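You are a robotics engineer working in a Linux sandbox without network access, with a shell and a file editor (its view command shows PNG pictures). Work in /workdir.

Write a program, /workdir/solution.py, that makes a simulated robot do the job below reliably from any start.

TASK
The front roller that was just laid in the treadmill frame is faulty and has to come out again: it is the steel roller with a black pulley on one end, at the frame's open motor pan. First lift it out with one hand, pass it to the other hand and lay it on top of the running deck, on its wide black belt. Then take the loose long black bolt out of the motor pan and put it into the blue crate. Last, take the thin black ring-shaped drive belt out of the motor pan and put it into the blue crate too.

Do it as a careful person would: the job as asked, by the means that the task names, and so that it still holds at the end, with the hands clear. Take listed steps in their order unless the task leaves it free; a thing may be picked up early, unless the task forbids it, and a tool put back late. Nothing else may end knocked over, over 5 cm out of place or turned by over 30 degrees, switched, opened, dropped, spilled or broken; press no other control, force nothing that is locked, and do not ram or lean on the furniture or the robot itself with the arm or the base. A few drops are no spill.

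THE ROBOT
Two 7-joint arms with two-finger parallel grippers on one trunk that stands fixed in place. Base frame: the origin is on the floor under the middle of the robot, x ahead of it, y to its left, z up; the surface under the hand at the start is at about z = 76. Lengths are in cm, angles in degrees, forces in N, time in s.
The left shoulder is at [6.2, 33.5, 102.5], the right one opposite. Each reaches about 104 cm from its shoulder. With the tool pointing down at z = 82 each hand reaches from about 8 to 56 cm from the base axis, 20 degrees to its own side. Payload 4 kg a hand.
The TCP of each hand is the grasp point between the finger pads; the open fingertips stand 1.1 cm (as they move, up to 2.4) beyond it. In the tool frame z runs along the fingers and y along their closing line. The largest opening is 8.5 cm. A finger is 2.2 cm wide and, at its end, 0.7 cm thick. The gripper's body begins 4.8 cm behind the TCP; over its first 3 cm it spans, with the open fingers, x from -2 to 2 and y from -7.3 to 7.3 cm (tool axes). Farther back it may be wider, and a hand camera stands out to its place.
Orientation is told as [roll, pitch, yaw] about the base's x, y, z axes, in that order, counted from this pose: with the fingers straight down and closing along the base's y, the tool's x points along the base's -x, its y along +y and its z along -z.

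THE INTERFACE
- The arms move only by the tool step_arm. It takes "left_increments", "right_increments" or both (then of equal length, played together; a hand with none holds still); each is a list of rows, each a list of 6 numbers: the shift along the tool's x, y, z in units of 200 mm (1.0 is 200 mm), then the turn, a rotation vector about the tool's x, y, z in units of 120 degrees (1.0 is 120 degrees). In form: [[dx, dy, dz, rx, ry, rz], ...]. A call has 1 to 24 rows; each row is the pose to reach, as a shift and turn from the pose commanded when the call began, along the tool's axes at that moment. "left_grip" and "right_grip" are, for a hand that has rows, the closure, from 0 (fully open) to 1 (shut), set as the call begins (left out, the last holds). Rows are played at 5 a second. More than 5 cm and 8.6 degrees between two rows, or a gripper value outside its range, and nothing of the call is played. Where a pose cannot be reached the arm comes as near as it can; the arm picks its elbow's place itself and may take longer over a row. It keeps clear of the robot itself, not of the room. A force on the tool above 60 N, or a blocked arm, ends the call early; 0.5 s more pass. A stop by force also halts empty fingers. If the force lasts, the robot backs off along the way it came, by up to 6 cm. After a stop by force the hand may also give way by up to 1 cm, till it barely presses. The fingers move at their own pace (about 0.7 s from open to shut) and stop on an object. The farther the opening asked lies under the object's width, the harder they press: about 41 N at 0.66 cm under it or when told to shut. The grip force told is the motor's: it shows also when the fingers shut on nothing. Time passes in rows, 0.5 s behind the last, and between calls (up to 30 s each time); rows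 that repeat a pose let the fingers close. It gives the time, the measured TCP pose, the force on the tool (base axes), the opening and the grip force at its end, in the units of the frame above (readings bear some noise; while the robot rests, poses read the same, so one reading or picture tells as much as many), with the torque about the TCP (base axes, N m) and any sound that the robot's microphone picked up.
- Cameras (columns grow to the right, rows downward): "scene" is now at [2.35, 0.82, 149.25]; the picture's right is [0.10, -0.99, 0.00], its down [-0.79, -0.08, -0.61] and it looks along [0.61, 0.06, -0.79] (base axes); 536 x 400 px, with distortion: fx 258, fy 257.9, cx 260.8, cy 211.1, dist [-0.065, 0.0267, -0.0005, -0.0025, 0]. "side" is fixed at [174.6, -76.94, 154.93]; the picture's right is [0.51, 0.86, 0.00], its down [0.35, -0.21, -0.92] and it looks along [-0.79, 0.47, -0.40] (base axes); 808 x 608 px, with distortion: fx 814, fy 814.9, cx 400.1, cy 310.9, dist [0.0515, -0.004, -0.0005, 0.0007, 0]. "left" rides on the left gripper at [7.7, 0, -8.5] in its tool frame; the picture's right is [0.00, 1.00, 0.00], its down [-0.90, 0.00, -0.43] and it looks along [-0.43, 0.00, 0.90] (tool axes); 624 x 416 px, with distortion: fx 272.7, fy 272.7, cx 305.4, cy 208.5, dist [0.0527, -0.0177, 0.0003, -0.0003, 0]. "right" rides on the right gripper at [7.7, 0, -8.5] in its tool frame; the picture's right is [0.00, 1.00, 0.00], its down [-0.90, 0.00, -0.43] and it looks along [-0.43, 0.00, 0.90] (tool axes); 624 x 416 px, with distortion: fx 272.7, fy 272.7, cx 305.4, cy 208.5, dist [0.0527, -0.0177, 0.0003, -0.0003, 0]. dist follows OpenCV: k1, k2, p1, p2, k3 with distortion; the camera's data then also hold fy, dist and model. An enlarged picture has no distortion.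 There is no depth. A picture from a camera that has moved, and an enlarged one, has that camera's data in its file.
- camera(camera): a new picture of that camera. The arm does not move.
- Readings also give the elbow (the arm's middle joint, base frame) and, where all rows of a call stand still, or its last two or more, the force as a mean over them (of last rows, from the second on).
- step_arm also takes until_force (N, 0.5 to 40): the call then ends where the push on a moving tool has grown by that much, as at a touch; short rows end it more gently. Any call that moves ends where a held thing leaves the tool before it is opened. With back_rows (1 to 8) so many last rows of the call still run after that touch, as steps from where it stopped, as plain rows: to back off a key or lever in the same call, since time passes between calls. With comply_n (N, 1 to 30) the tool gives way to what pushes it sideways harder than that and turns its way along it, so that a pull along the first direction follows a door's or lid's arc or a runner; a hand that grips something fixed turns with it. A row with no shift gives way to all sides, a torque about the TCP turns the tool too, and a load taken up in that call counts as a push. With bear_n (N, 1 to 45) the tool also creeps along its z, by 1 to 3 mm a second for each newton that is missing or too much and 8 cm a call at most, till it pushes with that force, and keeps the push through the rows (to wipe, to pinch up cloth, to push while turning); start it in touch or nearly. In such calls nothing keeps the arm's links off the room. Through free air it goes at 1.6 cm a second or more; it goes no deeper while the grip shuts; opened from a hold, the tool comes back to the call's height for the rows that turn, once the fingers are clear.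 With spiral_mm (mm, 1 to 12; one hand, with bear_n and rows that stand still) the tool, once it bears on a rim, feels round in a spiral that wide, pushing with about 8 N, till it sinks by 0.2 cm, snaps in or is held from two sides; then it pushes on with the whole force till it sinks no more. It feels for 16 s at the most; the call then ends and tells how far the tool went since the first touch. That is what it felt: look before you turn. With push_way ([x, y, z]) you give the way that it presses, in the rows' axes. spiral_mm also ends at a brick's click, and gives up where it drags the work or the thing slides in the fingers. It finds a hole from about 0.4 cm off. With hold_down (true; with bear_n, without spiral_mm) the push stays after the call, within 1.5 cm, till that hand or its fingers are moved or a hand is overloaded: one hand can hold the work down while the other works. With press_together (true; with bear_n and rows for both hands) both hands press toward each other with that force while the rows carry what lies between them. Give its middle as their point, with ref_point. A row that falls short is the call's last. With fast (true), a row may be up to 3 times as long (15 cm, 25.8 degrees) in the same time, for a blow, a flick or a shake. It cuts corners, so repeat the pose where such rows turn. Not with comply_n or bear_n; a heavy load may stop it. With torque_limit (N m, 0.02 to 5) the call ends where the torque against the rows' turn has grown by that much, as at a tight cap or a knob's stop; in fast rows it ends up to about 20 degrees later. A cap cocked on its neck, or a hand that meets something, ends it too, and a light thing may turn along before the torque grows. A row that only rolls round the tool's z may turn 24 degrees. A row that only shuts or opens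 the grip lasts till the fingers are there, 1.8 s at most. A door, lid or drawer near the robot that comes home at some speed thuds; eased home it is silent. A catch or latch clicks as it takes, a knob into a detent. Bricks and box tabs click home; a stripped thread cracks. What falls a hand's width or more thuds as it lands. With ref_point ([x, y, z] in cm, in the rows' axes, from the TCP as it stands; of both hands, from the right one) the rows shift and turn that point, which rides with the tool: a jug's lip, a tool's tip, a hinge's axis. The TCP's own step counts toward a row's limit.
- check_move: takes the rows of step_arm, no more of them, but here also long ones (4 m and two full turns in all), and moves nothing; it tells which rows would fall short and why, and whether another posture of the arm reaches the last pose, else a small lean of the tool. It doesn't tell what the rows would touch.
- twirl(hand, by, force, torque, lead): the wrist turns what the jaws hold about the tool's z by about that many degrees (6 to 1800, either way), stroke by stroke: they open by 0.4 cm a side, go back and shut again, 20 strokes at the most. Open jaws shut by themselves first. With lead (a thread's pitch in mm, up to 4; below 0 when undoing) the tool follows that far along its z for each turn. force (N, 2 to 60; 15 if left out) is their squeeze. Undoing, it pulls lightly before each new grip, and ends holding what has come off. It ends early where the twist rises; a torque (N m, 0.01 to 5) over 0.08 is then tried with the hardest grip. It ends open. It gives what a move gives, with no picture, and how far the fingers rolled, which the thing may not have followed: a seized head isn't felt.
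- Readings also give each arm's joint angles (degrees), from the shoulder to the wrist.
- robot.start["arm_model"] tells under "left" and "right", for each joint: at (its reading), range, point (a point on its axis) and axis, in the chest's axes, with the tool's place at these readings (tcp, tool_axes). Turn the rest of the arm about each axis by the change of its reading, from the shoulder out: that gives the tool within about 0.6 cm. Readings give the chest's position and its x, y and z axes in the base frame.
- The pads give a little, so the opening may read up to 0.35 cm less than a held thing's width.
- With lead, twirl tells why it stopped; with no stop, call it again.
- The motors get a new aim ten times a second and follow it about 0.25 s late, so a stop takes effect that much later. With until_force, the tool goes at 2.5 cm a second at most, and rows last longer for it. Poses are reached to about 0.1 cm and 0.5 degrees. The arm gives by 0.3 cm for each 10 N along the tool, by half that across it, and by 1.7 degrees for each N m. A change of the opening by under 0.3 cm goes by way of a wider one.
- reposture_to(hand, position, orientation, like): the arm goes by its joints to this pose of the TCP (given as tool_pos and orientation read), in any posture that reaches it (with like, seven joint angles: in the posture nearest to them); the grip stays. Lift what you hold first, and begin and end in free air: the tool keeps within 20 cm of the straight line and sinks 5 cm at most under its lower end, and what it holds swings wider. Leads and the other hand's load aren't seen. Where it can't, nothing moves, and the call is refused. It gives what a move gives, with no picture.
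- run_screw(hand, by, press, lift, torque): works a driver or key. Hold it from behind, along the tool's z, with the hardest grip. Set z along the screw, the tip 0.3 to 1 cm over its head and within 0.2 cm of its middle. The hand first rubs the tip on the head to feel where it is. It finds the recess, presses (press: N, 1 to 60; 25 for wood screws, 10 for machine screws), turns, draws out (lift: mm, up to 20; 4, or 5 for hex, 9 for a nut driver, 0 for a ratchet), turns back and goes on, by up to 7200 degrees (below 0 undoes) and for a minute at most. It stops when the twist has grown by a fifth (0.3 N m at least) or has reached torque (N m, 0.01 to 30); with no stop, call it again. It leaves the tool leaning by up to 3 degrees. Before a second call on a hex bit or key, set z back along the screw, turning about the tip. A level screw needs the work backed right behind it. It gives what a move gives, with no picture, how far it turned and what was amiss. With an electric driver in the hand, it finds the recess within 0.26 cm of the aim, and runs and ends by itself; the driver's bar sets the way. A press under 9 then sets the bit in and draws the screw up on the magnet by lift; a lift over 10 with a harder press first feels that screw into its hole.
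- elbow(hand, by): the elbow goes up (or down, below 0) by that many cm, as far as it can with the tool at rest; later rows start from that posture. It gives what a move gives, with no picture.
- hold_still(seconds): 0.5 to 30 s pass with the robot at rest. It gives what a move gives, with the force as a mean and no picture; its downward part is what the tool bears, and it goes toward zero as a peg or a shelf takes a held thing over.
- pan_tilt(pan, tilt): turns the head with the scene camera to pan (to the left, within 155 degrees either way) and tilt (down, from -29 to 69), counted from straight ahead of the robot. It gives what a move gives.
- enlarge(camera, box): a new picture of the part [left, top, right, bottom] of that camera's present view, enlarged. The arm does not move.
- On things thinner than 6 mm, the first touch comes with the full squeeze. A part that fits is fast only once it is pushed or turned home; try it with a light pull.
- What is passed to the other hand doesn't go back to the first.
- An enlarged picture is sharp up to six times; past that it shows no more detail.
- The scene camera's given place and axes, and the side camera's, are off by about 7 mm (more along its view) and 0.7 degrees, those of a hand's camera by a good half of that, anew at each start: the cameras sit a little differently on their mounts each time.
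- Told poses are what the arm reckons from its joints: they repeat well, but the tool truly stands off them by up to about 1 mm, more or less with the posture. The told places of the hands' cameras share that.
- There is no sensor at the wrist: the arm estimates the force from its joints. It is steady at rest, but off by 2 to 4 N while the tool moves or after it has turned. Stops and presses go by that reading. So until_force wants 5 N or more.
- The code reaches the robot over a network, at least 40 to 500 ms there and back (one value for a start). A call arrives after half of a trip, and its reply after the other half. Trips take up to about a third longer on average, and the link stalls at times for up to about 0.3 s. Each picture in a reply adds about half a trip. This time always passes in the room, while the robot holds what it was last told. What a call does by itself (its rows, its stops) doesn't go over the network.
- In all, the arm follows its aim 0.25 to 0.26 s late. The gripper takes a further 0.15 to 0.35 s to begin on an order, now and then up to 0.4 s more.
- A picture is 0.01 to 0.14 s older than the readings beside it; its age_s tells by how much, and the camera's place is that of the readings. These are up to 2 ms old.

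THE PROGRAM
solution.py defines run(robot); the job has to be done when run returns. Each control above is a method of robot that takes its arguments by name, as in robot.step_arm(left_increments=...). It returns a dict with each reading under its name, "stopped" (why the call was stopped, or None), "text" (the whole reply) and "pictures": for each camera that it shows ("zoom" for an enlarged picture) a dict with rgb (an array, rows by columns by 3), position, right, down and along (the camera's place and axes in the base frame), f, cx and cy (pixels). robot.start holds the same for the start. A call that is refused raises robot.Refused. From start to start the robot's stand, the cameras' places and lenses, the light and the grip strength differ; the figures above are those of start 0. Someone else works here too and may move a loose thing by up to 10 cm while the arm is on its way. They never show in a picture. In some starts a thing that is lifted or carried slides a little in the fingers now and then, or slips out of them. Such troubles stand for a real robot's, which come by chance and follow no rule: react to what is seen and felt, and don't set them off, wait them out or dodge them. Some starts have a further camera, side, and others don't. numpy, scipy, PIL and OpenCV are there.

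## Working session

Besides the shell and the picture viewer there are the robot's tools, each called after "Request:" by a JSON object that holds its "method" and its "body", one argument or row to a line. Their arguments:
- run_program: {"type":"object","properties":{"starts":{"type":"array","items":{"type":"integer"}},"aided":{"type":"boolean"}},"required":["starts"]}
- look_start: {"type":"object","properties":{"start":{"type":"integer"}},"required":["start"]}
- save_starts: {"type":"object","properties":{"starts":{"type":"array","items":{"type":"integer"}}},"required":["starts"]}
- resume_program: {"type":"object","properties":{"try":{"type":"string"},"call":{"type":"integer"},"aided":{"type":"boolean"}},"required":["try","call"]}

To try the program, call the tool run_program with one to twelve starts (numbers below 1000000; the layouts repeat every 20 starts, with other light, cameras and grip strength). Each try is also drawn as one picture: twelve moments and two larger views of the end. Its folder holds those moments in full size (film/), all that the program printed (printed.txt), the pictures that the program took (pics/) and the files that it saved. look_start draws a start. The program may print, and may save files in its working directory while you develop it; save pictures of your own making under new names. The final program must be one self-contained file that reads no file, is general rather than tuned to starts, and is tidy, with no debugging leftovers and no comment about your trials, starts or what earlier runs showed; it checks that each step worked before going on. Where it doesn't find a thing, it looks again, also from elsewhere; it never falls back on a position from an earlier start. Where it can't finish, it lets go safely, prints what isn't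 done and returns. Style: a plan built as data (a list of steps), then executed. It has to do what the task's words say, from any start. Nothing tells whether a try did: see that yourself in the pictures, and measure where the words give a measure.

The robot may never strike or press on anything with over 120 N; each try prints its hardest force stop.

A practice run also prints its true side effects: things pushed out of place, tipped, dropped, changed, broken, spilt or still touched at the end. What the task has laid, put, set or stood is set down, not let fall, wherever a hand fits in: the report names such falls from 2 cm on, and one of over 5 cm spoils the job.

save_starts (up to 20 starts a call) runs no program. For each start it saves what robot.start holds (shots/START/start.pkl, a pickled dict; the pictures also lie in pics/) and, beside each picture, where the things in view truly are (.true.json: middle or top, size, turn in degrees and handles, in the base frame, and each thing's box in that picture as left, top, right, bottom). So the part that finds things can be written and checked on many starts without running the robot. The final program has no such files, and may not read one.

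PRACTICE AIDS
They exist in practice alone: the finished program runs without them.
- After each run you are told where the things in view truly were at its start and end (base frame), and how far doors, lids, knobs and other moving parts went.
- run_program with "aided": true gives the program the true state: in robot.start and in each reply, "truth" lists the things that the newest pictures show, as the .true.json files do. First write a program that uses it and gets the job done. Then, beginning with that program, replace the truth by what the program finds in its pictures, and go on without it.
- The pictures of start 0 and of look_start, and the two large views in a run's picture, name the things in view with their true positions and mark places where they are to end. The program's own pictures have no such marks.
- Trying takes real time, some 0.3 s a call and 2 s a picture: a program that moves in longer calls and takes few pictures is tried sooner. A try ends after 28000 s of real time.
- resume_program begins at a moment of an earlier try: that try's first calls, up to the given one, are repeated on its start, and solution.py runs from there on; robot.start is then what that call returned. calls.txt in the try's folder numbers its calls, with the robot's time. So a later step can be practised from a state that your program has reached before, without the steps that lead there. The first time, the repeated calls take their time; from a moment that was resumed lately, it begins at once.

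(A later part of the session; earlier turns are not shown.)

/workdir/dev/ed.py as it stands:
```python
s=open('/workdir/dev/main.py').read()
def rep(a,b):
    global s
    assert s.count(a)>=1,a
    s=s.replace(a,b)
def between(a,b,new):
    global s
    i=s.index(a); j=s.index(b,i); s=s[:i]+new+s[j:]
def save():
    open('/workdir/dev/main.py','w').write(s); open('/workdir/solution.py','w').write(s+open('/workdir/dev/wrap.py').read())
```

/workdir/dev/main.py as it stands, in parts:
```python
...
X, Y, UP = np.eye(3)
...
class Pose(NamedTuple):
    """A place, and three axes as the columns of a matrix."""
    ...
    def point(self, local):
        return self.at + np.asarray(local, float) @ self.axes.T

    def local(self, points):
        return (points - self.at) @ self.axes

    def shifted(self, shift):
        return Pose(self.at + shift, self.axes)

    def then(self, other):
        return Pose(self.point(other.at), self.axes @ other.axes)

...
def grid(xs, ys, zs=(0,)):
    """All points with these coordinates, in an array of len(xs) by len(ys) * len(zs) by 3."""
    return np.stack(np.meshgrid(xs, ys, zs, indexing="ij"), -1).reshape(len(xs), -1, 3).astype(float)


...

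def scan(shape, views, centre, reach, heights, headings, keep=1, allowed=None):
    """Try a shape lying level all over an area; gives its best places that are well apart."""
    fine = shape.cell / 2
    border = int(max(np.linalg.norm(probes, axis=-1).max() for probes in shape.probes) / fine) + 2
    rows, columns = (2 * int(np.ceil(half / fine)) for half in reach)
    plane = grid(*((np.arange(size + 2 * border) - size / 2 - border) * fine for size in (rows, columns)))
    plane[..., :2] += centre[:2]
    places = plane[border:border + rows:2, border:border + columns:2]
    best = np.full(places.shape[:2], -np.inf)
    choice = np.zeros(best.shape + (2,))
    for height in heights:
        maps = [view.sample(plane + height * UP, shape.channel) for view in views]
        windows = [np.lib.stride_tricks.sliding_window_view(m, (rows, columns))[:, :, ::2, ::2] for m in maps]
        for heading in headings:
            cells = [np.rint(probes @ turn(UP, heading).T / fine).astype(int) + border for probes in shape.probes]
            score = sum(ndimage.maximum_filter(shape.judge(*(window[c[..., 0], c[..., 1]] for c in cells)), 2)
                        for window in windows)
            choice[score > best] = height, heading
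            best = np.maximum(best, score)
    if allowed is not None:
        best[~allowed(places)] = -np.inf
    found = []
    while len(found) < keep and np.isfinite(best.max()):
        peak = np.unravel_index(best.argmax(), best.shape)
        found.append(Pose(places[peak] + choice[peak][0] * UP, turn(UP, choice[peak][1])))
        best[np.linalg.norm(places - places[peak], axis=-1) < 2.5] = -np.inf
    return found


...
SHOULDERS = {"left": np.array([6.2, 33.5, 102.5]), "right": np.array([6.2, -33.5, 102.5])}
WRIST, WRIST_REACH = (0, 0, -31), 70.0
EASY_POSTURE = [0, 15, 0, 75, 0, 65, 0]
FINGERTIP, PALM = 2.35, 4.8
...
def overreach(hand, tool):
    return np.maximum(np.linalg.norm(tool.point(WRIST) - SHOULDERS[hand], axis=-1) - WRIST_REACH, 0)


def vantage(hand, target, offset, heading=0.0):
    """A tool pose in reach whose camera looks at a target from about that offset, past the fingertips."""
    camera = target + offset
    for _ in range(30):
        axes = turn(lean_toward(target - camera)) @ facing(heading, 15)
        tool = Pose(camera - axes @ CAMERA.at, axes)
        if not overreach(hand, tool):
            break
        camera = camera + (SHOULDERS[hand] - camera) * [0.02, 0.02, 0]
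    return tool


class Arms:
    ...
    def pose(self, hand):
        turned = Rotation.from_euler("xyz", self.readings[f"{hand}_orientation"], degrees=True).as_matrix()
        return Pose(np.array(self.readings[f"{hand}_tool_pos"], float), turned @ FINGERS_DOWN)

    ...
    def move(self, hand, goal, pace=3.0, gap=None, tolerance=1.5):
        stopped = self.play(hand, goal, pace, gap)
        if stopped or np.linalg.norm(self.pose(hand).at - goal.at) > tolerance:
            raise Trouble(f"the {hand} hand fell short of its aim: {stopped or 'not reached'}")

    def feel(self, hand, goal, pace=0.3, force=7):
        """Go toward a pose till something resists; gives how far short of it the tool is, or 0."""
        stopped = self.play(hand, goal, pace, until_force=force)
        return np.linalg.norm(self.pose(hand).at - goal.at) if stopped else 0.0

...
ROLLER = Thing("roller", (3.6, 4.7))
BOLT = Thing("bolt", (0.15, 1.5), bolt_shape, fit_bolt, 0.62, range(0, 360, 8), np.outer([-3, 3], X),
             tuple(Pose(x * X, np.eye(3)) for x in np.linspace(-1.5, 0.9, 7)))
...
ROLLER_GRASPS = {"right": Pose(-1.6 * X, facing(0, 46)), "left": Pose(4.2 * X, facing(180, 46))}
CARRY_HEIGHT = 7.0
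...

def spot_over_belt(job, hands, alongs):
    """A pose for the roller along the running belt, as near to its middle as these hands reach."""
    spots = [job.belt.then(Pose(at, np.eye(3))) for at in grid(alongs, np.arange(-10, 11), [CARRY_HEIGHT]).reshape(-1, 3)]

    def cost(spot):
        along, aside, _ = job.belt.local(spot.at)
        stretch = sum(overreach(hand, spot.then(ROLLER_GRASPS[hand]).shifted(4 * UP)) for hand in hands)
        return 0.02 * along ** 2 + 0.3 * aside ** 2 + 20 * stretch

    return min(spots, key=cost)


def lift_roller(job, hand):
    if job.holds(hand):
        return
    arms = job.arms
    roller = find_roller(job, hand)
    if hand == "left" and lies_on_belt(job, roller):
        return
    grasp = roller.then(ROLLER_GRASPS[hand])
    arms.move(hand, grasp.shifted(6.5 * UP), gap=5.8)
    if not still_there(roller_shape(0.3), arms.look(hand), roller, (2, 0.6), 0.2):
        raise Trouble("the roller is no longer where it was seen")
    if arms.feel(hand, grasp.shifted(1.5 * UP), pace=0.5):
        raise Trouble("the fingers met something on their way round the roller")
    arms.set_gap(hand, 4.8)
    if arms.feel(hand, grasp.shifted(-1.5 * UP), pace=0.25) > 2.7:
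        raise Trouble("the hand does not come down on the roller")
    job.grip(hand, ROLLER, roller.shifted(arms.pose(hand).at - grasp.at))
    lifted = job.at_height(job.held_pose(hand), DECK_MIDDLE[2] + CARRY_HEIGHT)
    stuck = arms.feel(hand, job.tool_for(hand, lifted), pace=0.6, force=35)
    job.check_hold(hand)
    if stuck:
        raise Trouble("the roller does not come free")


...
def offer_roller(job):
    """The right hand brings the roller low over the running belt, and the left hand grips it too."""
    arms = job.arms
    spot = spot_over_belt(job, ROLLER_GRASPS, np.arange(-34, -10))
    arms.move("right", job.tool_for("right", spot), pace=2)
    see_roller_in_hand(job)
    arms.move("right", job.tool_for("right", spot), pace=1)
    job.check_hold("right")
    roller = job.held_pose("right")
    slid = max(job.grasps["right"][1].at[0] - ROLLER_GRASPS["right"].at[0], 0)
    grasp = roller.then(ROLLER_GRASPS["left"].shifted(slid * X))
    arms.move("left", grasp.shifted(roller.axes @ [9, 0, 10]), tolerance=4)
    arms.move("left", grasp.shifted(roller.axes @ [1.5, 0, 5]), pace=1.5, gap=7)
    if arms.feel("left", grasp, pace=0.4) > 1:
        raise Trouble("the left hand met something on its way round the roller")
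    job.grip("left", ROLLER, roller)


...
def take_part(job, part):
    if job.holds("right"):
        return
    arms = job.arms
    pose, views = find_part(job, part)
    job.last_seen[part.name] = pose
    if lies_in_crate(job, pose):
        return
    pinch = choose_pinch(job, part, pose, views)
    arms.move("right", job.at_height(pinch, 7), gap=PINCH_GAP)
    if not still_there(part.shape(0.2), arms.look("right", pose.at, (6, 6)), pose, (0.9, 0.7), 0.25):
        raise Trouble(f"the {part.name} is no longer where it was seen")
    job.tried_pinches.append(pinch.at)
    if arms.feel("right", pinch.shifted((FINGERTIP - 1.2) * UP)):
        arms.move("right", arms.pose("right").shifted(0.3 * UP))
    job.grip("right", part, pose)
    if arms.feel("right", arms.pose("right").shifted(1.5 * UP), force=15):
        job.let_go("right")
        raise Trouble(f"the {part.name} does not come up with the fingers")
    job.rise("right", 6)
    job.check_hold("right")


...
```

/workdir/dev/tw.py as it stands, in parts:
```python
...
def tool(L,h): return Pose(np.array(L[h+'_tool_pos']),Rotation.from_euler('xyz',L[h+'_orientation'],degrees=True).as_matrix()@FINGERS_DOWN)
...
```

```bash
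cd /workdir; for s in 008_start4 010_start10 011_start13 012_start7 012_start11 012_start15; do echo == $s; awk '/STEP take the (bolt|drive)/{c=1} /STEP see the/{c=0} c==1' runs/$s/log.txt | grep -v " pic \|TRUE front\|TRUE blue\| fit \|gap 8.[45]\|TEXT\|STEP" | sed 's/ T \[[^]]*\]//; s/ q \[.*//' | awk '/gap 0\.[0-9]/ && !g {g=1; print prev2; print prev; print} /TRUE/ {print} /gap 2/{g=0} {prev2=prev; prev=$0}' | cut -c1-130; done
```

```text
== 008_start4
  #66 145.5 r [53.31, -34.85, 89.22] [0.1, 0.2, -98.6] F [0.6, 1.0, 1.4] gap 2.6 0.7
  #67 146.3 r [53.25, -34.87, 89.52] [0.2, 0.2, -98.6] F [-0.6, 0.0, -0.1] gap 2.6 0.1
  #68 147.6 r [53.25, -34.88, 89.52] [0.2, 0.2, -98.6] F [-0.5, 0.2, -0.1] gap 0.52 17.6
      TRUE roller bolt [47.5, -55.2, 93.5] -92.0 87 [92.5, 94.4]
  #99 214.1 r [60.85, -31.77, 96.66] [0.0, -0.2, -152.0] F [-0.5, -0.9, 0.4] gap 2.65 0.0
  #101 219.8 r [60.9, -31.9, 90.38] [-0.1, -0.2, -152.1] F [0.8, -0.1, 3.4] gap 2.65 0.3
  #102 221.3 r [60.89, -31.73, 90.45] [-0.2, 0.3, -152.4] F [-0.2, 2.9, 3.6] gap 0.41 15.9
      TRUE drive belt [59.7, -58.8, 94.4] -34.0 3 [93.6, 95.2]
== 010_start10
  #71 161.7 r [53.57, -19.92, 89.26] [-0.1, 0.1, -99.0] F [-0.2, 0.0, 0.5] gap 2.64 0.2
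  #72 162.6 r [53.56, -19.83, 89.53] [-0.1, 0.2, -99.0] F [0.3, -0.7, -0.4] gap 2.64 0.0
  #73 164.2 r [53.56, -19.92, 89.52] [-0.1, 0.1, -99.0] F [-0.1, -0.4, -0.4] gap 0.52 38.2
      TRUE roller bolt [47.7, -40.3, 93.7] -91.0 86 [92.7, 94.8]
  #104 236.2 r [61.01, -16.88, 96.96] [0.0, -0.2, -149.9] F [-0.1, 0.2, -1.8] gap 2.64 0.1
  #106 242.2 r [60.95, -16.83, 90.52] [-0.1, -0.2, -149.8] F [-0.3, -0.4, 0.7] gap 2.64 0.1
  #107 243.7 r [60.94, -16.83, 90.52] [-0.2, 0.5, -149.8] F [-0.4, -0.6, 0.5] gap 0.32 35.0
      TRUE drive belt [58.9, -43.9, 94.6] -36.0 3 [93.8, 95.4]
== 011_start13
  #70 167.4 r [53.45, -35.09, 89.27] [-0.2, 0.1, -98.3] F [-0.1, -0.6, 0.7] gap 2.65 0.1
  #71 168.4 r [53.47, -35.09, 89.48] [-0.2, 0.1, -98.3] F [0.6, -0.6, -0.6] gap 2.65 0.0
  #72 169.9 r [53.46, -35.09, 89.47] [-0.2, 0.1, -98.3] F [0.4, -0.7, -0.6] gap 0.51 23.9
      TRUE roller bolt [48.0, -55.9, 93.8] -90.0 86 [92.8, 94.8]
  #103 239.2 r [58.69, -35.06, 97.08] [-0.1, 0.2, -103.8] F [-0.2, -0.4, 0.4] gap 2.59 0.0
  #105 245.5 r [58.66, -35.27, 89.94] [-0.1, 0.2, -103.8] F [0.5, 0.9, 0.2] gap 2.59 0.0
  #106 246.9 r [58.66, -35.27, 89.94] [-0.1, 0.2, -103.8] F [0.4, 0.9, 0.2] gap 0.27 20.4
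      TRUE drive belt [59.1, -58.5, 94.9] -72.0 4 [94.1, 95.8]
== 012_start7
  #69 180.7 r [53.52, -35.07, 89.27] [-0.1, 0.2, -98.4] F [-0.7, 1.3, 1.1] gap 2.56 0.0
  #70 181.8 r [53.53, -35.07, 89.53] [-0.1, 0.3, -98.4] F [-0.3, 1.1, -0.6] gap 2.56 0.1
  #71 183.4 r [53.54, -35.1, 89.54] [0.0, -0.1, -98.5] F [-0.4, 1.4, -0.4] gap 0.51 24.4
      TRUE roller bolt [47.9, -55.6, 93.4] -90.0 86 [92.4, 94.4]
  #102 256.4 r [58.55, -35.22, 96.77] [0.0, 0.1, -104.7] F [1.2, -0.9, -0.3] gap 2.56 0.0
  #104 262.8 r [58.65, -35.24, 90.27] [-0.1, 0.1, -104.7] F [-0.4, 0.2, 1.0] gap 2.56 0.0
  #105 264.6 r [58.66, -35.24, 90.28] [-0.1, 0.1, -104.7] F [-0.6, 0.3, 0.9] gap 0.29 21.7
      TRUE drive belt [58.8, -58.3, 94.4] -72.0 4 [93.5, 95.3]
== 012_start11
  #70 147.2 r [53.18, -35.73, 89.26] [-0.1, 0.0, -99.1] F [-1.1, 0.7, 1.3] gap 2.64 0.1
  #71 148.0 r [53.23, -35.74, 89.59] [0.0, 0.1, -99.1] F [-1.5, -0.3, -0.7] gap 2.64 0.0
  #72 149.3 r [53.23, -35.74, 89.59] [0.0, 0.1, -99.1] F [-1.3, 0.3, 0.7] gap 0.53 33.1
      TRUE roller bolt [48.2, -55.5, 93.6] -90.0 86 [92.6, 94.7]
  #103 210.0 r [58.64, -34.77, 96.83] [-0.3, 0.0, -112.4] F [0.5, 1.8, -2.8] gap 2.59 0.0
  #105 215.5 r [58.66, -34.88, 90.34] [-0.1, -0.1, -112.5] F [0.0, 0.9, 0.6] gap 2.59 0.2
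  #106 216.8 r [58.66, -34.79, 90.37] [-0.1, -0.1, -112.3] F [-0.8, 2.6, 1.2] gap 0.29 30.0
      TRUE drive belt [61.7, -58.5, 94.4] -72.0 5 [93.3, 95.5]
== 012_start15
  #69 164.8 r [53.45, -34.84, 89.18] [-0.2, 0.0, -98.4] F [1.1, 0.5, 2.8] gap 2.61 0.1
  #70 165.8 r [53.48, -34.81, 89.5] [-0.1, 0.0, -98.4] F [1.6, 0.4, -0.6] gap 2.61 0.1
  #71 167.2 r [53.47, -34.81, 89.47] [-0.2, 0.0, -98.4] F [1.5, 0.7, -0.6] gap 0.51 25.7
      TRUE roller bolt [47.6, -55.4, 93.4] -91.0 86 [92.4, 94.4]
      TRUE roller bolt [41.3, -52.3, 76.9] 94.0 86 [75.9, 77.9]
  #136 299.1 r [61.56, -31.65, 96.6] [-0.1, 0.1, -159.9] F [-0.5, -1.8, 1.0] gap 2.55 0.0
  #138 305.1 r [61.65, -31.69, 90.25] [-0.1, 0.0, -160.3] F [0.4, 0.3, 2.0] gap 2.55 0.1
  #139 306.7 r [61.63, -31.7, 90.15] [-0.1, 0.0, -160.3] F [-0.2, 0.7, 0.8] gap 0.63 26.9
      TRUE drive belt [52.4, -55.1, 94.8] 11.0 3 [93.9, 95.7]
```

```bash
cd /workdir; for s in 008_start4 010_start10 011_start13 012_start7 012_start11 012_start15; do echo == $s; grep "TRUE roller bolt" runs/$s/log.txt | head -1;  awk '/STEP set the bolt/{c++} /STEP see the/{if(c==1)c=2} c==1' runs/$s/log.txt | grep " r \[\|TRUE roller b\|TEXT" | sed 's/ T \[[^]]*\]//; s/ q \[.*//' | cut -c1-130 | sed -n 2,9p; done
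```

```text
== 008_start4
      TRUE roller bolt [53.5, -35.1, 87.3] 0.0 86 [86.3, 88.4]
  #72 157.3 r [47.65, -55.32, 95.6] [-0.1, -0.1, 169.9] F [1.6, 1.2, -1.2] gap 0.52 17.8
      TRUE roller bolt [47.5, -55.2, 93.5] -92.0 87 [92.5, 94.4]
  #74 164.6 r [47.53, -55.33, 80.57] [-0.1, -0.1, 169.9] F [-0.4, -1.1, 1.2] gap 0.52 17.8
  #75 166.8 r [47.56, -55.37, 79.0] [-0.1, 0.0, 169.9] F [-0.1, 0.4, 0.4] gap 0.52 17.6
    TEXT ["stopped in row 8 (right hand): the force on the tool changed by as much as was asked; the commanded pose now lies on th
  #76 167.8 r [47.6, -55.38, 79.3] [0.0, 0.0, 169.9] F [-0.2, -0.6, -0.7] gap 0.52 17.8
  #77 169.1 r [47.58, -55.38, 79.28] [-0.1, 0.0, 169.9] F [-0.4, 0.8, -0.3] gap 2.48 0.1
  #78 172.3 r [47.58, -55.31, 97.7] [-0.1, 0.0, 169.9] F [-0.1, 0.0, -1.3] gap 2.48 0.0
== 010_start10
      TRUE roller bolt [53.5, -20.0, 87.3] 0.0 86 [86.3, 88.4]
  #77 174.4 r [47.9, -40.33, 95.92] [0.1, 0.0, 170.1] F [-0.2, 0.5, 0.4] gap 0.52 37.1
      TRUE roller bolt [47.7, -40.3, 93.7] -91.0 86 [92.7, 94.8]
  #79 182.1 r [48.1, -40.44, 80.67] [0.1, 0.0, 169.6] F [0.0, -0.1, 0.1] gap 0.52 36.9
  #80 184.6 r [48.11, -40.35, 79.04] [0.1, 0.1, 169.6] F [-0.3, -0.2, -0.5] gap 0.52 37.1
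    TEXT ["stopped in row 9 (right hand): the force on the tool changed by as much as was asked; the commanded pose now lies on th
  #81 185.5 r [48.05, -40.36, 79.26] [0.1, 0.1, 169.6] F [-0.6, 0.2, -0.8] gap 0.52 37.3
  #82 187.1 r [48.05, -40.37, 79.25] [0.1, 0.1, 170.1] F [-0.5, -0.1, -0.7] gap 2.49 0.0
  #83 190.4 r [47.98, -40.41, 98.02] [0.1, 0.1, 170.1] F [0.2, -0.3, -0.1] gap 2.49 0.0
== 011_start13
      TRUE roller bolt [53.5, -35.1, 87.3] 0.0 86 [86.3, 88.4]
  #76 180.1 r [47.98, -55.89, 95.93] [0.0, 0.0, 169.8] F [0.9, -0.3, 1.9] gap 0.51 23.7
      TRUE roller bolt [48.0, -55.9, 93.8] -90.0 86 [92.8, 94.8]
  #78 187.9 r [48.05, -55.96, 80.58] [0.0, 0.0, 169.8] F [-0.1, 0.3, -1.7] gap 0.51 23.9
  #79 190.5 r [48.1, -56.05, 78.77] [0.1, 0.2, 169.8] F [0.2, -0.7, 2.2] gap 0.51 23.2
    TEXT ["stopped in row 9 (right hand): the force on the tool changed by as much as was asked; the commanded pose now lies on th
  #80 191.4 r [48.01, -55.97, 79.09] [0.1, 0.2, 169.8] F [0.3, 0.0, 1.0] gap 0.51 22.8
  #81 192.8 r [48.02, -55.98, 79.09] [0.1, 0.2, 170.3] F [0.2, 0.0, 1.0] gap 2.48 0.1
  #82 196.2 r [48.05, -55.97, 97.98] [0.1, 0.3, 170.3] F [1.2, -0.1, 0.3] gap 2.48 0.0
== 012_start7
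      TRUE roller bolt [53.5, -35.1, 87.3] 0.0 86 [86.3, 88.4]
  #75 195.0 r [47.84, -55.55, 95.59] [-0.1, 0.0, 169.9] F [0.4, 0.4, 0.1] gap 0.51 24.5
      TRUE roller bolt [47.9, -55.6, 93.4] -90.0 86 [92.4, 94.4]
  #77 202.9 r [47.78, -55.59, 80.62] [-0.2, 0.0, 169.9] F [-0.8, -1.3, 0.9] gap 0.51 24.6
  #78 205.5 r [47.71, -55.65, 79.16] [-0.2, 0.2, 169.9] F [-0.2, -1.1, 0.7] gap 0.51 24.5
    TEXT ["stopped in row 8 (right hand): the force on the tool changed by as much as was asked; the commanded pose now lies on th
  #79 206.7 r [47.85, -55.54, 79.49] [-0.1, 0.3, 169.9] F [-0.1, -0.8, -1.0] gap 0.51 24.6
  #80 208.4 r [47.83, -55.55, 79.47] [-0.1, 0.2, 170.4] F [0.0, -0.7, -1.3] gap 2.48 0.0
  #81 211.9 r [47.87, -55.53, 97.7] [0.0, 0.0, 169.9] F [0.3, -0.3, -1.3] gap 2.48 0.0
== 012_start11
      TRUE roller bolt [53.5, -35.1, 87.3] 0.0 86 [86.3, 88.4]
  #76 158.6 r [47.51, -55.49, 95.85] [0.1, 0.1, 169.9] F [-0.5, 0.2, 1.2] gap 0.53 33.8
      TRUE roller bolt [48.2, -55.5, 93.6] -90.0 86 [92.6, 94.7]
  #78 165.7 r [47.46, -55.49, 80.59] [0.1, 0.0, 169.9] F [1.0, -1.7, 0.7] gap 0.53 33.2
  #79 167.9 r [47.51, -55.5, 79.05] [0.1, 0.1, 169.9] F [-0.5, 1.9, 1.8] gap 0.53 33.7
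    TEXT ["stopped in row 8 (right hand): the force on the tool changed by as much as was asked; the commanded pose now lies on th
  #80 168.7 r [47.52, -55.48, 79.39] [0.1, 0.1, 169.9] F [-1.2, 1.6, -0.6] gap 0.53 33.6
  #81 170.0 r [47.52, -55.49, 79.3] [0.1, 0.1, 169.9] F [-1.2, 1.7, 0.2] gap 2.48 0.0
  #82 173.2 r [47.52, -55.47, 97.85] [0.2, 0.1, 169.9] F [0.7, 2.0, -1.2] gap 2.48 0.1
== 012_start15
      TRUE roller bolt [53.5, -35.1, 87.3] 0.0 86 [86.3, 88.4]
  #75 177.4 r [47.79, -55.44, 95.51] [0.0, 0.2, 169.8] F [0.4, 0.9, -0.6] gap 0.51 25.6
      TRUE roller bolt [47.6, -55.4, 93.4] -91.0 86 [92.4, 94.4]
  #77 181.4 r [47.82, -55.51, 90.02] [0.0, 0.3, 169.9] F [-0.4, -0.5, -0.7] gap 0.0 22.9
    TEXT ['heard: thud', 'stopped in row 8 (right hand): the held thing left the tool; the commanded pose is now the measured one'
  #78 183.2 r [47.81, -55.51, 90.0] [0.0, 0.3, 169.9] F [0.1, -0.7, -0.6] gap 0.0 22.4
  #79 184.1 r [47.81, -55.51, 90.0] [0.0, 0.3, 169.9] F [-0.1, -0.9, -0.5] gap 0.0 22.0
  #80 185.5 r [47.81, -55.51, 90.0] [0.0, 0.3, 169.9] F [-0.1, -0.9, -0.4] gap 2.01 0.1
  #81 188.3 r [47.79, -55.53, 104.72] [0.1, 0.3, 169.8] F [-1.1, -0.7, -0.5] gap 2.01 0.0
```

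```bash
cd /workdir/dev; python3 - <<'EOF'
from ed import *
rep('''headings, keep=1, allowed=None):''','''headings, keep=1):''')
rep('''    if allowed is not None:
        best[~allowed(places)] = -np.inf
''','')
rep('''WRIST, WRIST_REACH = (0, 0, -31), 70.0
''','''WRIST, WRIST_REACH, LOADED_REACH = -31 * UP, 70.0, 63.0
''')
rep('''def vantage(hand''','''def overload(hand, tool):
    """How much farther out a hand is than its shoulder can bear it with the roller."""
    return max(np.linalg.norm((tool.point(WRIST / 2) - SHOULDERS[hand])[:2]) - LOADED_REACH, 0)


def vantage(hand''')
between('def spot_over_belt','def lift_roller','''def spot_over_belt(job, hands, alongs):
    """A pose for the roller along the running belt, as near to its middle as these hands can hold it."""
    places = grid(alongs, np.arange(-11, 12), [CARRY_HEIGHT]).reshape(-1, 3)

    def cost(spot):
        along, aside, _ = job.belt.local(spot.at)
        tools = {hand: spot.then(ROLLER_GRASPS[hand]).shifted(4 * UP) for hand in hands}
        strain = sum(overreach(hand, tool) + overload(hand, tool) for hand, tool in tools.items())
        return 0.02 * along ** 2 + 0.3 * aside ** 2 + 20 * strain

    return min((Pose(job.belt.point(place), job.belt.axes) for place in places), key=cost)


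''')
rep('np.arange(-34, -10)','np.arange(-36, -10)')
rep('''    if arms.feel("right", pinch.shifted((FINGERTIP - 1.2) * UP)):
        arms.move("right", arms.pose("right").shifted(0.3 * UP))
''','''    arms.feel("right", pinch.shifted((FINGERTIP - 1.2) * UP))
''')
rep('fit_bolt, 0.62','fit_bolt, 0.55')
save()
EOF
```

```text
(no output)
```

Request:
{"method": "run_program", "body": {
  "starts": [5],
  "aided": true
}}

```text
start 5: the program ran to its end; ended at 272 s after 120 calls; force stops 0; side effects: none; picture: runs/013_start5/film.png
truly, at the start (base frame, cm): front roller middle [58.4, -27.7, 90.9], turned -92.0 degrees; running deck middle [68.3, 30.0, 91.2], turned -85.0 degrees; roller bolt middle [48.5, -35.1, 87.3], turned 0.0 degrees; blue parts crate middle [49.8, -52.2, 80.9], turned -90.0 degrees; drive belt middle [58.3, -36.0, 88.5], turned -90.0 degrees; treadmill base frame middle [57.2, 18.5, 87.9], turned -90.0 degrees; red mains switch middle [50.9, -44.9, 88.7], turned to -12.0 degrees (shut -12.0, open 12.0); motor pan screw middle [40.6, -29.8, 88.0], turned -90.0 degrees; loose motor cable middle [47.7, -24.4, 87.7]; treadmill plug middle [44.0, -2.1, 79.4], turned -145.0 degrees; motor pan screw middle [40.4, -24.5, 88.0], turned -90.0 degrees; black hex key middle [48.2, -1.2, 76.2], turned 28.0 degrees; black hex key middle [48.3, 7.6, 76.2], turned -96.0 degrees; black hex key middle [44.7, 4.9, 76.2], turned -112.0 degrees; near transport wheel middle [33.3, -25.5, 85.3], turned to 0.0 degrees (shut 0.0, open 360.0); black hex key middle [49.3, 10.6, 76.2], turned 82.0 degrees
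truly, at the end (base frame, cm): front roller middle [68.9, 25.9, 95.2], turned 4.0 degrees; running deck middle [68.3, 30.0, 91.2], turned -85.0 degrees; roller bolt middle [43.0, -55.5, 76.9], turned -88.0 degrees; blue parts crate middle [49.8, -52.2, 80.9], turned -90.0 degrees; drive belt middle [55.1, -58.9, 76.8], turned -29.0 degrees; running belt middle [65.0, 30.1, 91.1], its own corners [[44.1, 78.4, 91.6], [56.1, -20.3, 89.5], [87.9, -17.9, 89.4], [76.1, 82.5, 91.8]], 100% lying open; loose motor cable middle [47.7, -24.4, 87.7]; motor pan screw middle [40.6, -29.8, 88.0], turned -90.0 degrees; motor pan screw middle [40.4, -24.5, 88.0], turned -90.0 degrees; treadmill base frame middle [57.2, 18.5, 87.9], turned -90.0 degrees; motor pan screw middle [74.4, -29.8, 88.0], turned -90.0 degrees; motor pan screw middle [74.6, -24.5, 88.0], turned -90.0 degrees
truly, parts that move: red mains switch turns from -12 (shut) to 12 (open) degrees: -12 at the start, -12 to -12 on the way, -12 at the end; near transport wheel turns from 0 (shut) to 360 (open) degrees: 0 at the start, 0 to 0 on the way, -0 at the end; far transport wheel turns from 0 (shut) to 360 (open) degrees: 0 at the start, 0 to 0 on the way, -0 at the end; green cordless driver bit turns from 0 (shut) to 360 (open) degrees: -0 at the start, -0 to -0 on the way, -0 at the end; blue cordless driver bit turns from 0 (shut) to 360 (open) degrees: -0 at the start, -0 to -0 on the way, -0 at the end; green cordless driver direction switch slides from -4 (shut) to 4 (open) mm: 4 at the start, 4 to 4 on the way, 4 at the end
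Done: the roller lies on the running belt; the bolt and the drive belt are in the crate.
t 272.4 pics 38 cpu 32
```

```bash
cd /workdir; for s in 013_start5; do awk '/STEP pass the roller/{c=1} /STEP see the roller/{c=0} c==1' runs/$s/log.txt | grep -v " pic \|drive belt" | sed 's/ T \[[^]]*\]//' | cut -c1-200;  awk '/STEP take the bolt/{c=1} /STEP see the/{c=0} c==1' runs/$s/log.txt | grep " r \[\|TRUE roller b\|TEXT" | grep -v "gap 8" | sed 's/ T \[[^]]*\]//; s/ q \[.*//' | cut -c1-130; done
```

```text
STEP pass the roller to the left hand 4.6
  #27 63.2 r [61.43, -10.04, 99.51] [-0.3, 32.5, -122.0] F [1.6, 0.9, -13.0] gap 4.17 26.8 q [0, 28, -15, 88, -23, 42, 60]
  #28 67.3 r [64.24, 0.46, 99.63] [-0.1, 45.9, -86.1] F [1.3, 4.6, -13.6] gap 4.17 26.8 q [-2, 50, -30, 60, -24, 64, 87]
  #29 69.5 l [47.8, 15.4, 119.66] [17.1, 40.1, -171.9] F [-5.0, -0.4, 2.7] gap 8.52 0.0 q [17, -9, -8, 102, 6, 44, -30]
  #29 69.5 r [64.23, 0.44, 99.58] [-0.2, 45.9, -86.2] F [2.1, 2.8, -12.2] gap 4.17 26.4 q [-2, 50, -30, 60, -24, 64, 87]
      TRUE front roller [64.1, 2.1, 99.2] 4.0 4 [94.9, 103.6]
  #31 71.9 l [60.1, 16.39, 121.58] [16.5, 10.1, -176.2] F [-4.5, 0.3, 2.3] gap 8.52 0.0 q [9, 27, 0, 41, -14, 96, -15]
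  #31 71.9 r [64.24, 0.44, 99.62] [-0.2, 45.9, -86.1] F [1.4, 2.3, -12.4] gap 4.17 26.8 q [-2, 50, -30, 60, -24, 64, 87]
    fit roller 0.5 2 [64.47 -3.73 99.65] [-0.1  1.3 93.6] d [0.6  0.04 0.  ] 0.76
    fit roller 0.2 2 [64.7  -3.75 99.65] [-0.1  1.1 94.3] d [-0.03 -0.23 -0.  ] 0.54
  #33 73.3 r [64.13, -0.07, 99.58] [-0.4, 47.1, -85.8] F [1.4, 4.2, -13.7] gap 4.17 26.7 q [-3, 51, -30, 60, -25, 65, 88]
  #34 78.2 l [63.07, 15.1, 109.55] [0.1, 46.1, 94.2] F [-3.8, -0.3, 2.9] gap 8.52 0.0 q [-17, 38, -26, 63, -30, 76, 89]
  #34 78.2 r [64.17, -0.1, 99.62] [-0.3, 47.0, -85.8] F [1.8, 2.7, -14.0] gap 4.17 26.9 q [-3, 51, -30, 60, -24, 65, 88]
  #35 80.1 l [63.54, 7.79, 104.46] [-0.2, 45.6, 93.8] F [-3.8, -0.5, 1.6] gap 7.04 0.1 q [-9, 40, -24, 68, -31, 65, 88]
  #35 80.1 r [64.17, -0.11, 99.62] [-0.3, 47.0, -85.8] F [1.6, 3.6, -13.6] gap 4.17 27.2 q [-3, 51, -30, 60, -24, 65, 88]
  #36 83.5 l [63.67, 6.23, 99.59] [0.5, 46.1, 94.3] F [-0.9, -1.2, 1.4] gap 7.04 0.0 q [-8, 44, -25, 72, -32, 59, 92]
  #36 83.5 r [64.17, -0.1, 99.62] [-0.3, 47.0, -85.8] F [2.8, 3.1, -12.2] gap 4.17 27.0 q [-3, 51, -30, 60, -24, 65, 88]
  #37 85.0 l [63.72, 6.25, 99.58] [0.5, 46.1, 94.3] F [0.0, -0.9, 1.0] gap 4.17 26.7 q [-8, 44, -25, 72, -31, 59, 92]
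  #37 85.0 r [64.17, -0.06, 99.67] [-0.3, 47.0, -85.8] F [1.6, 2.9, -11.5] gap 4.17 26.4 q [-3, 51, -30, 60, -24, 65, 88]
STEP take the right hand off the roller 5.0
  #38 87.0 l [63.71, 6.17, 99.23] [0.7, 45.6, 94.4] F [-0.1, -1.0, -6.3] gap 4.17 26.6 q [-8, 44, -25, 72, -31, 59, 91]
  #38 87.0 r [64.13, -0.09, 99.62] [-0.3, 47.0, -85.8] F [1.5, 2.8, 0.0] gap 6.24 0.1 q [-3, 51, -29, 60, -26, 65, 89]
  #39 89.3 l [63.71, 6.17, 99.23] [0.7, 45.6, 94.4] F [0.9, -0.5, -5.3] gap 4.17 26.9 q [-8, 44, -25, 72, -31, 59, 91]
  #39 89.3 r [64.6, -5.95, 109.1] [-0.3, 47.0, -85.8] F [1.3, 2.4, -1.0] gap 6.24 0.1 q [-7, 47, -29, 49, -25, 80, 84]
  #40 94.8 l [63.71, 6.17, 99.23] [0.7, 45.6, 94.4] F [-1.4, -0.1, -5.6] gap 4.17 26.9 q [-8, 44, -25, 72, -31, 59, 91]
  #40 94.8 r [52.85, -28.46, 125.86] [-0.2, 19.9, -180.0] F [1.4, -0.3, -0.4] gap 8.52 0.1 q [5, 9, -2, 59, 2, 90, -6]
STEP have the roller in the left hand 5.0
STEP lay the roller on the running belt 5.0
  #41 98.9 l [69.07, 30.76, 100.02] [0.2, 44.1, 94.0] F [-1.3, 1.4, -12.3] gap 4.17 26.9 q [-25, 55, -22, 46, -25, 87, 99]
  #42 103.1 l [69.07, 30.63, 95.75] [-0.4, 44.6, 93.6] F [0.2, -2.5, -6.7] gap 4.17 26.8 q [-25, 56, -21, 51, -26, 82, 104]
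    TEXT ["stopped in row 17 (left hand): the force on the tool changed by as much as was asked; the commanded pose now lies on the row's line, as far along as the tool got"]
  #43 104.8 l [69.08, 30.64, 95.8] [-0.4, 44.6, 93.5] F [0.9, -1.7, 0.5] gap 6.24 0.1 q [-25, 56, -21, 51, -26, 82, 104]
  #44 106.9 l [69.17, 30.5, 104.8] [0.3, 44.1, 94.1] F [0.3, -0.8, 0.8] gap 6.24 0.0 q [-23, 53, -21, 39, -26, 93, 95]
  #68 153.4 r [48.44, -34.86, 96.91] [0.3, 0.0, -98.7] F [3.8, 4.0, 0.5] gap 2.64 0.1
  #70 159.6 r [48.44, -35.05, 89.29] [-0.2, -0.1, -98.9] F [-2.1, 0.4, 1.3] gap 2.64 0.0
    TEXT ["stopped in row 24 (right hand): the force on the tool changed by as much as was asked; the commanded pose now lies on t
  #71 160.9 r [48.46, -35.05, 89.32] [-0.2, -0.1, -98.9] F [-1.3, 0.0, 1.9] gap 0.53 24.1
  #72 162.8 r [48.43, -35.01, 90.77] [-0.2, -0.1, -98.9] F [1.3, 1.5, 0.3] gap 0.53 24.4
  #73 164.3 r [48.43, -35.06, 95.92] [-0.2, -0.1, -98.9] F [-0.1, -0.3, -0.4] gap 0.53 24.7
  #74 169.8 r [43.02, -55.34, 95.77] [-0.2, 0.0, 170.4] F [-0.3, -1.5, -1.7] gap 0.53 24.3
  #75 170.7 r [43.02, -55.42, 95.75] [-0.2, 0.0, 169.9] F [-0.1, -2.1, -3.1] gap 0.53 24.4
      TRUE roller bolt [43.0, -55.4, 93.8] -91.0 86 [92.8, 94.8]
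  #77 178.2 r [43.05, -55.42, 80.62] [-0.2, 0.0, 169.9] F [0.6, 0.6, 2.6] gap 0.53 24.2
  #78 180.7 r [43.03, -55.43, 78.82] [-0.2, 0.0, 170.0] F [-0.4, 0.2, -0.2] gap 0.53 24.5
    TEXT ["stopped in row 9 (right hand): the force on the tool changed by as much as was asked; the commanded pose now lies on th
  #79 181.7 r [43.1, -55.44, 79.09] [-0.2, 0.0, 170.0] F [0.0, -0.1, -1.8] gap 0.53 24.9
  #80 183.0 r [43.09, -55.45, 79.17] [0.1, 0.1, 169.9] F [0.0, 0.5, -1.3] gap 2.48 0.1
  #81 186.3 r [43.08, -55.44, 97.85] [0.1, 0.1, 169.9] F [0.4, 0.2, -1.5] gap 2.48 0.1
```

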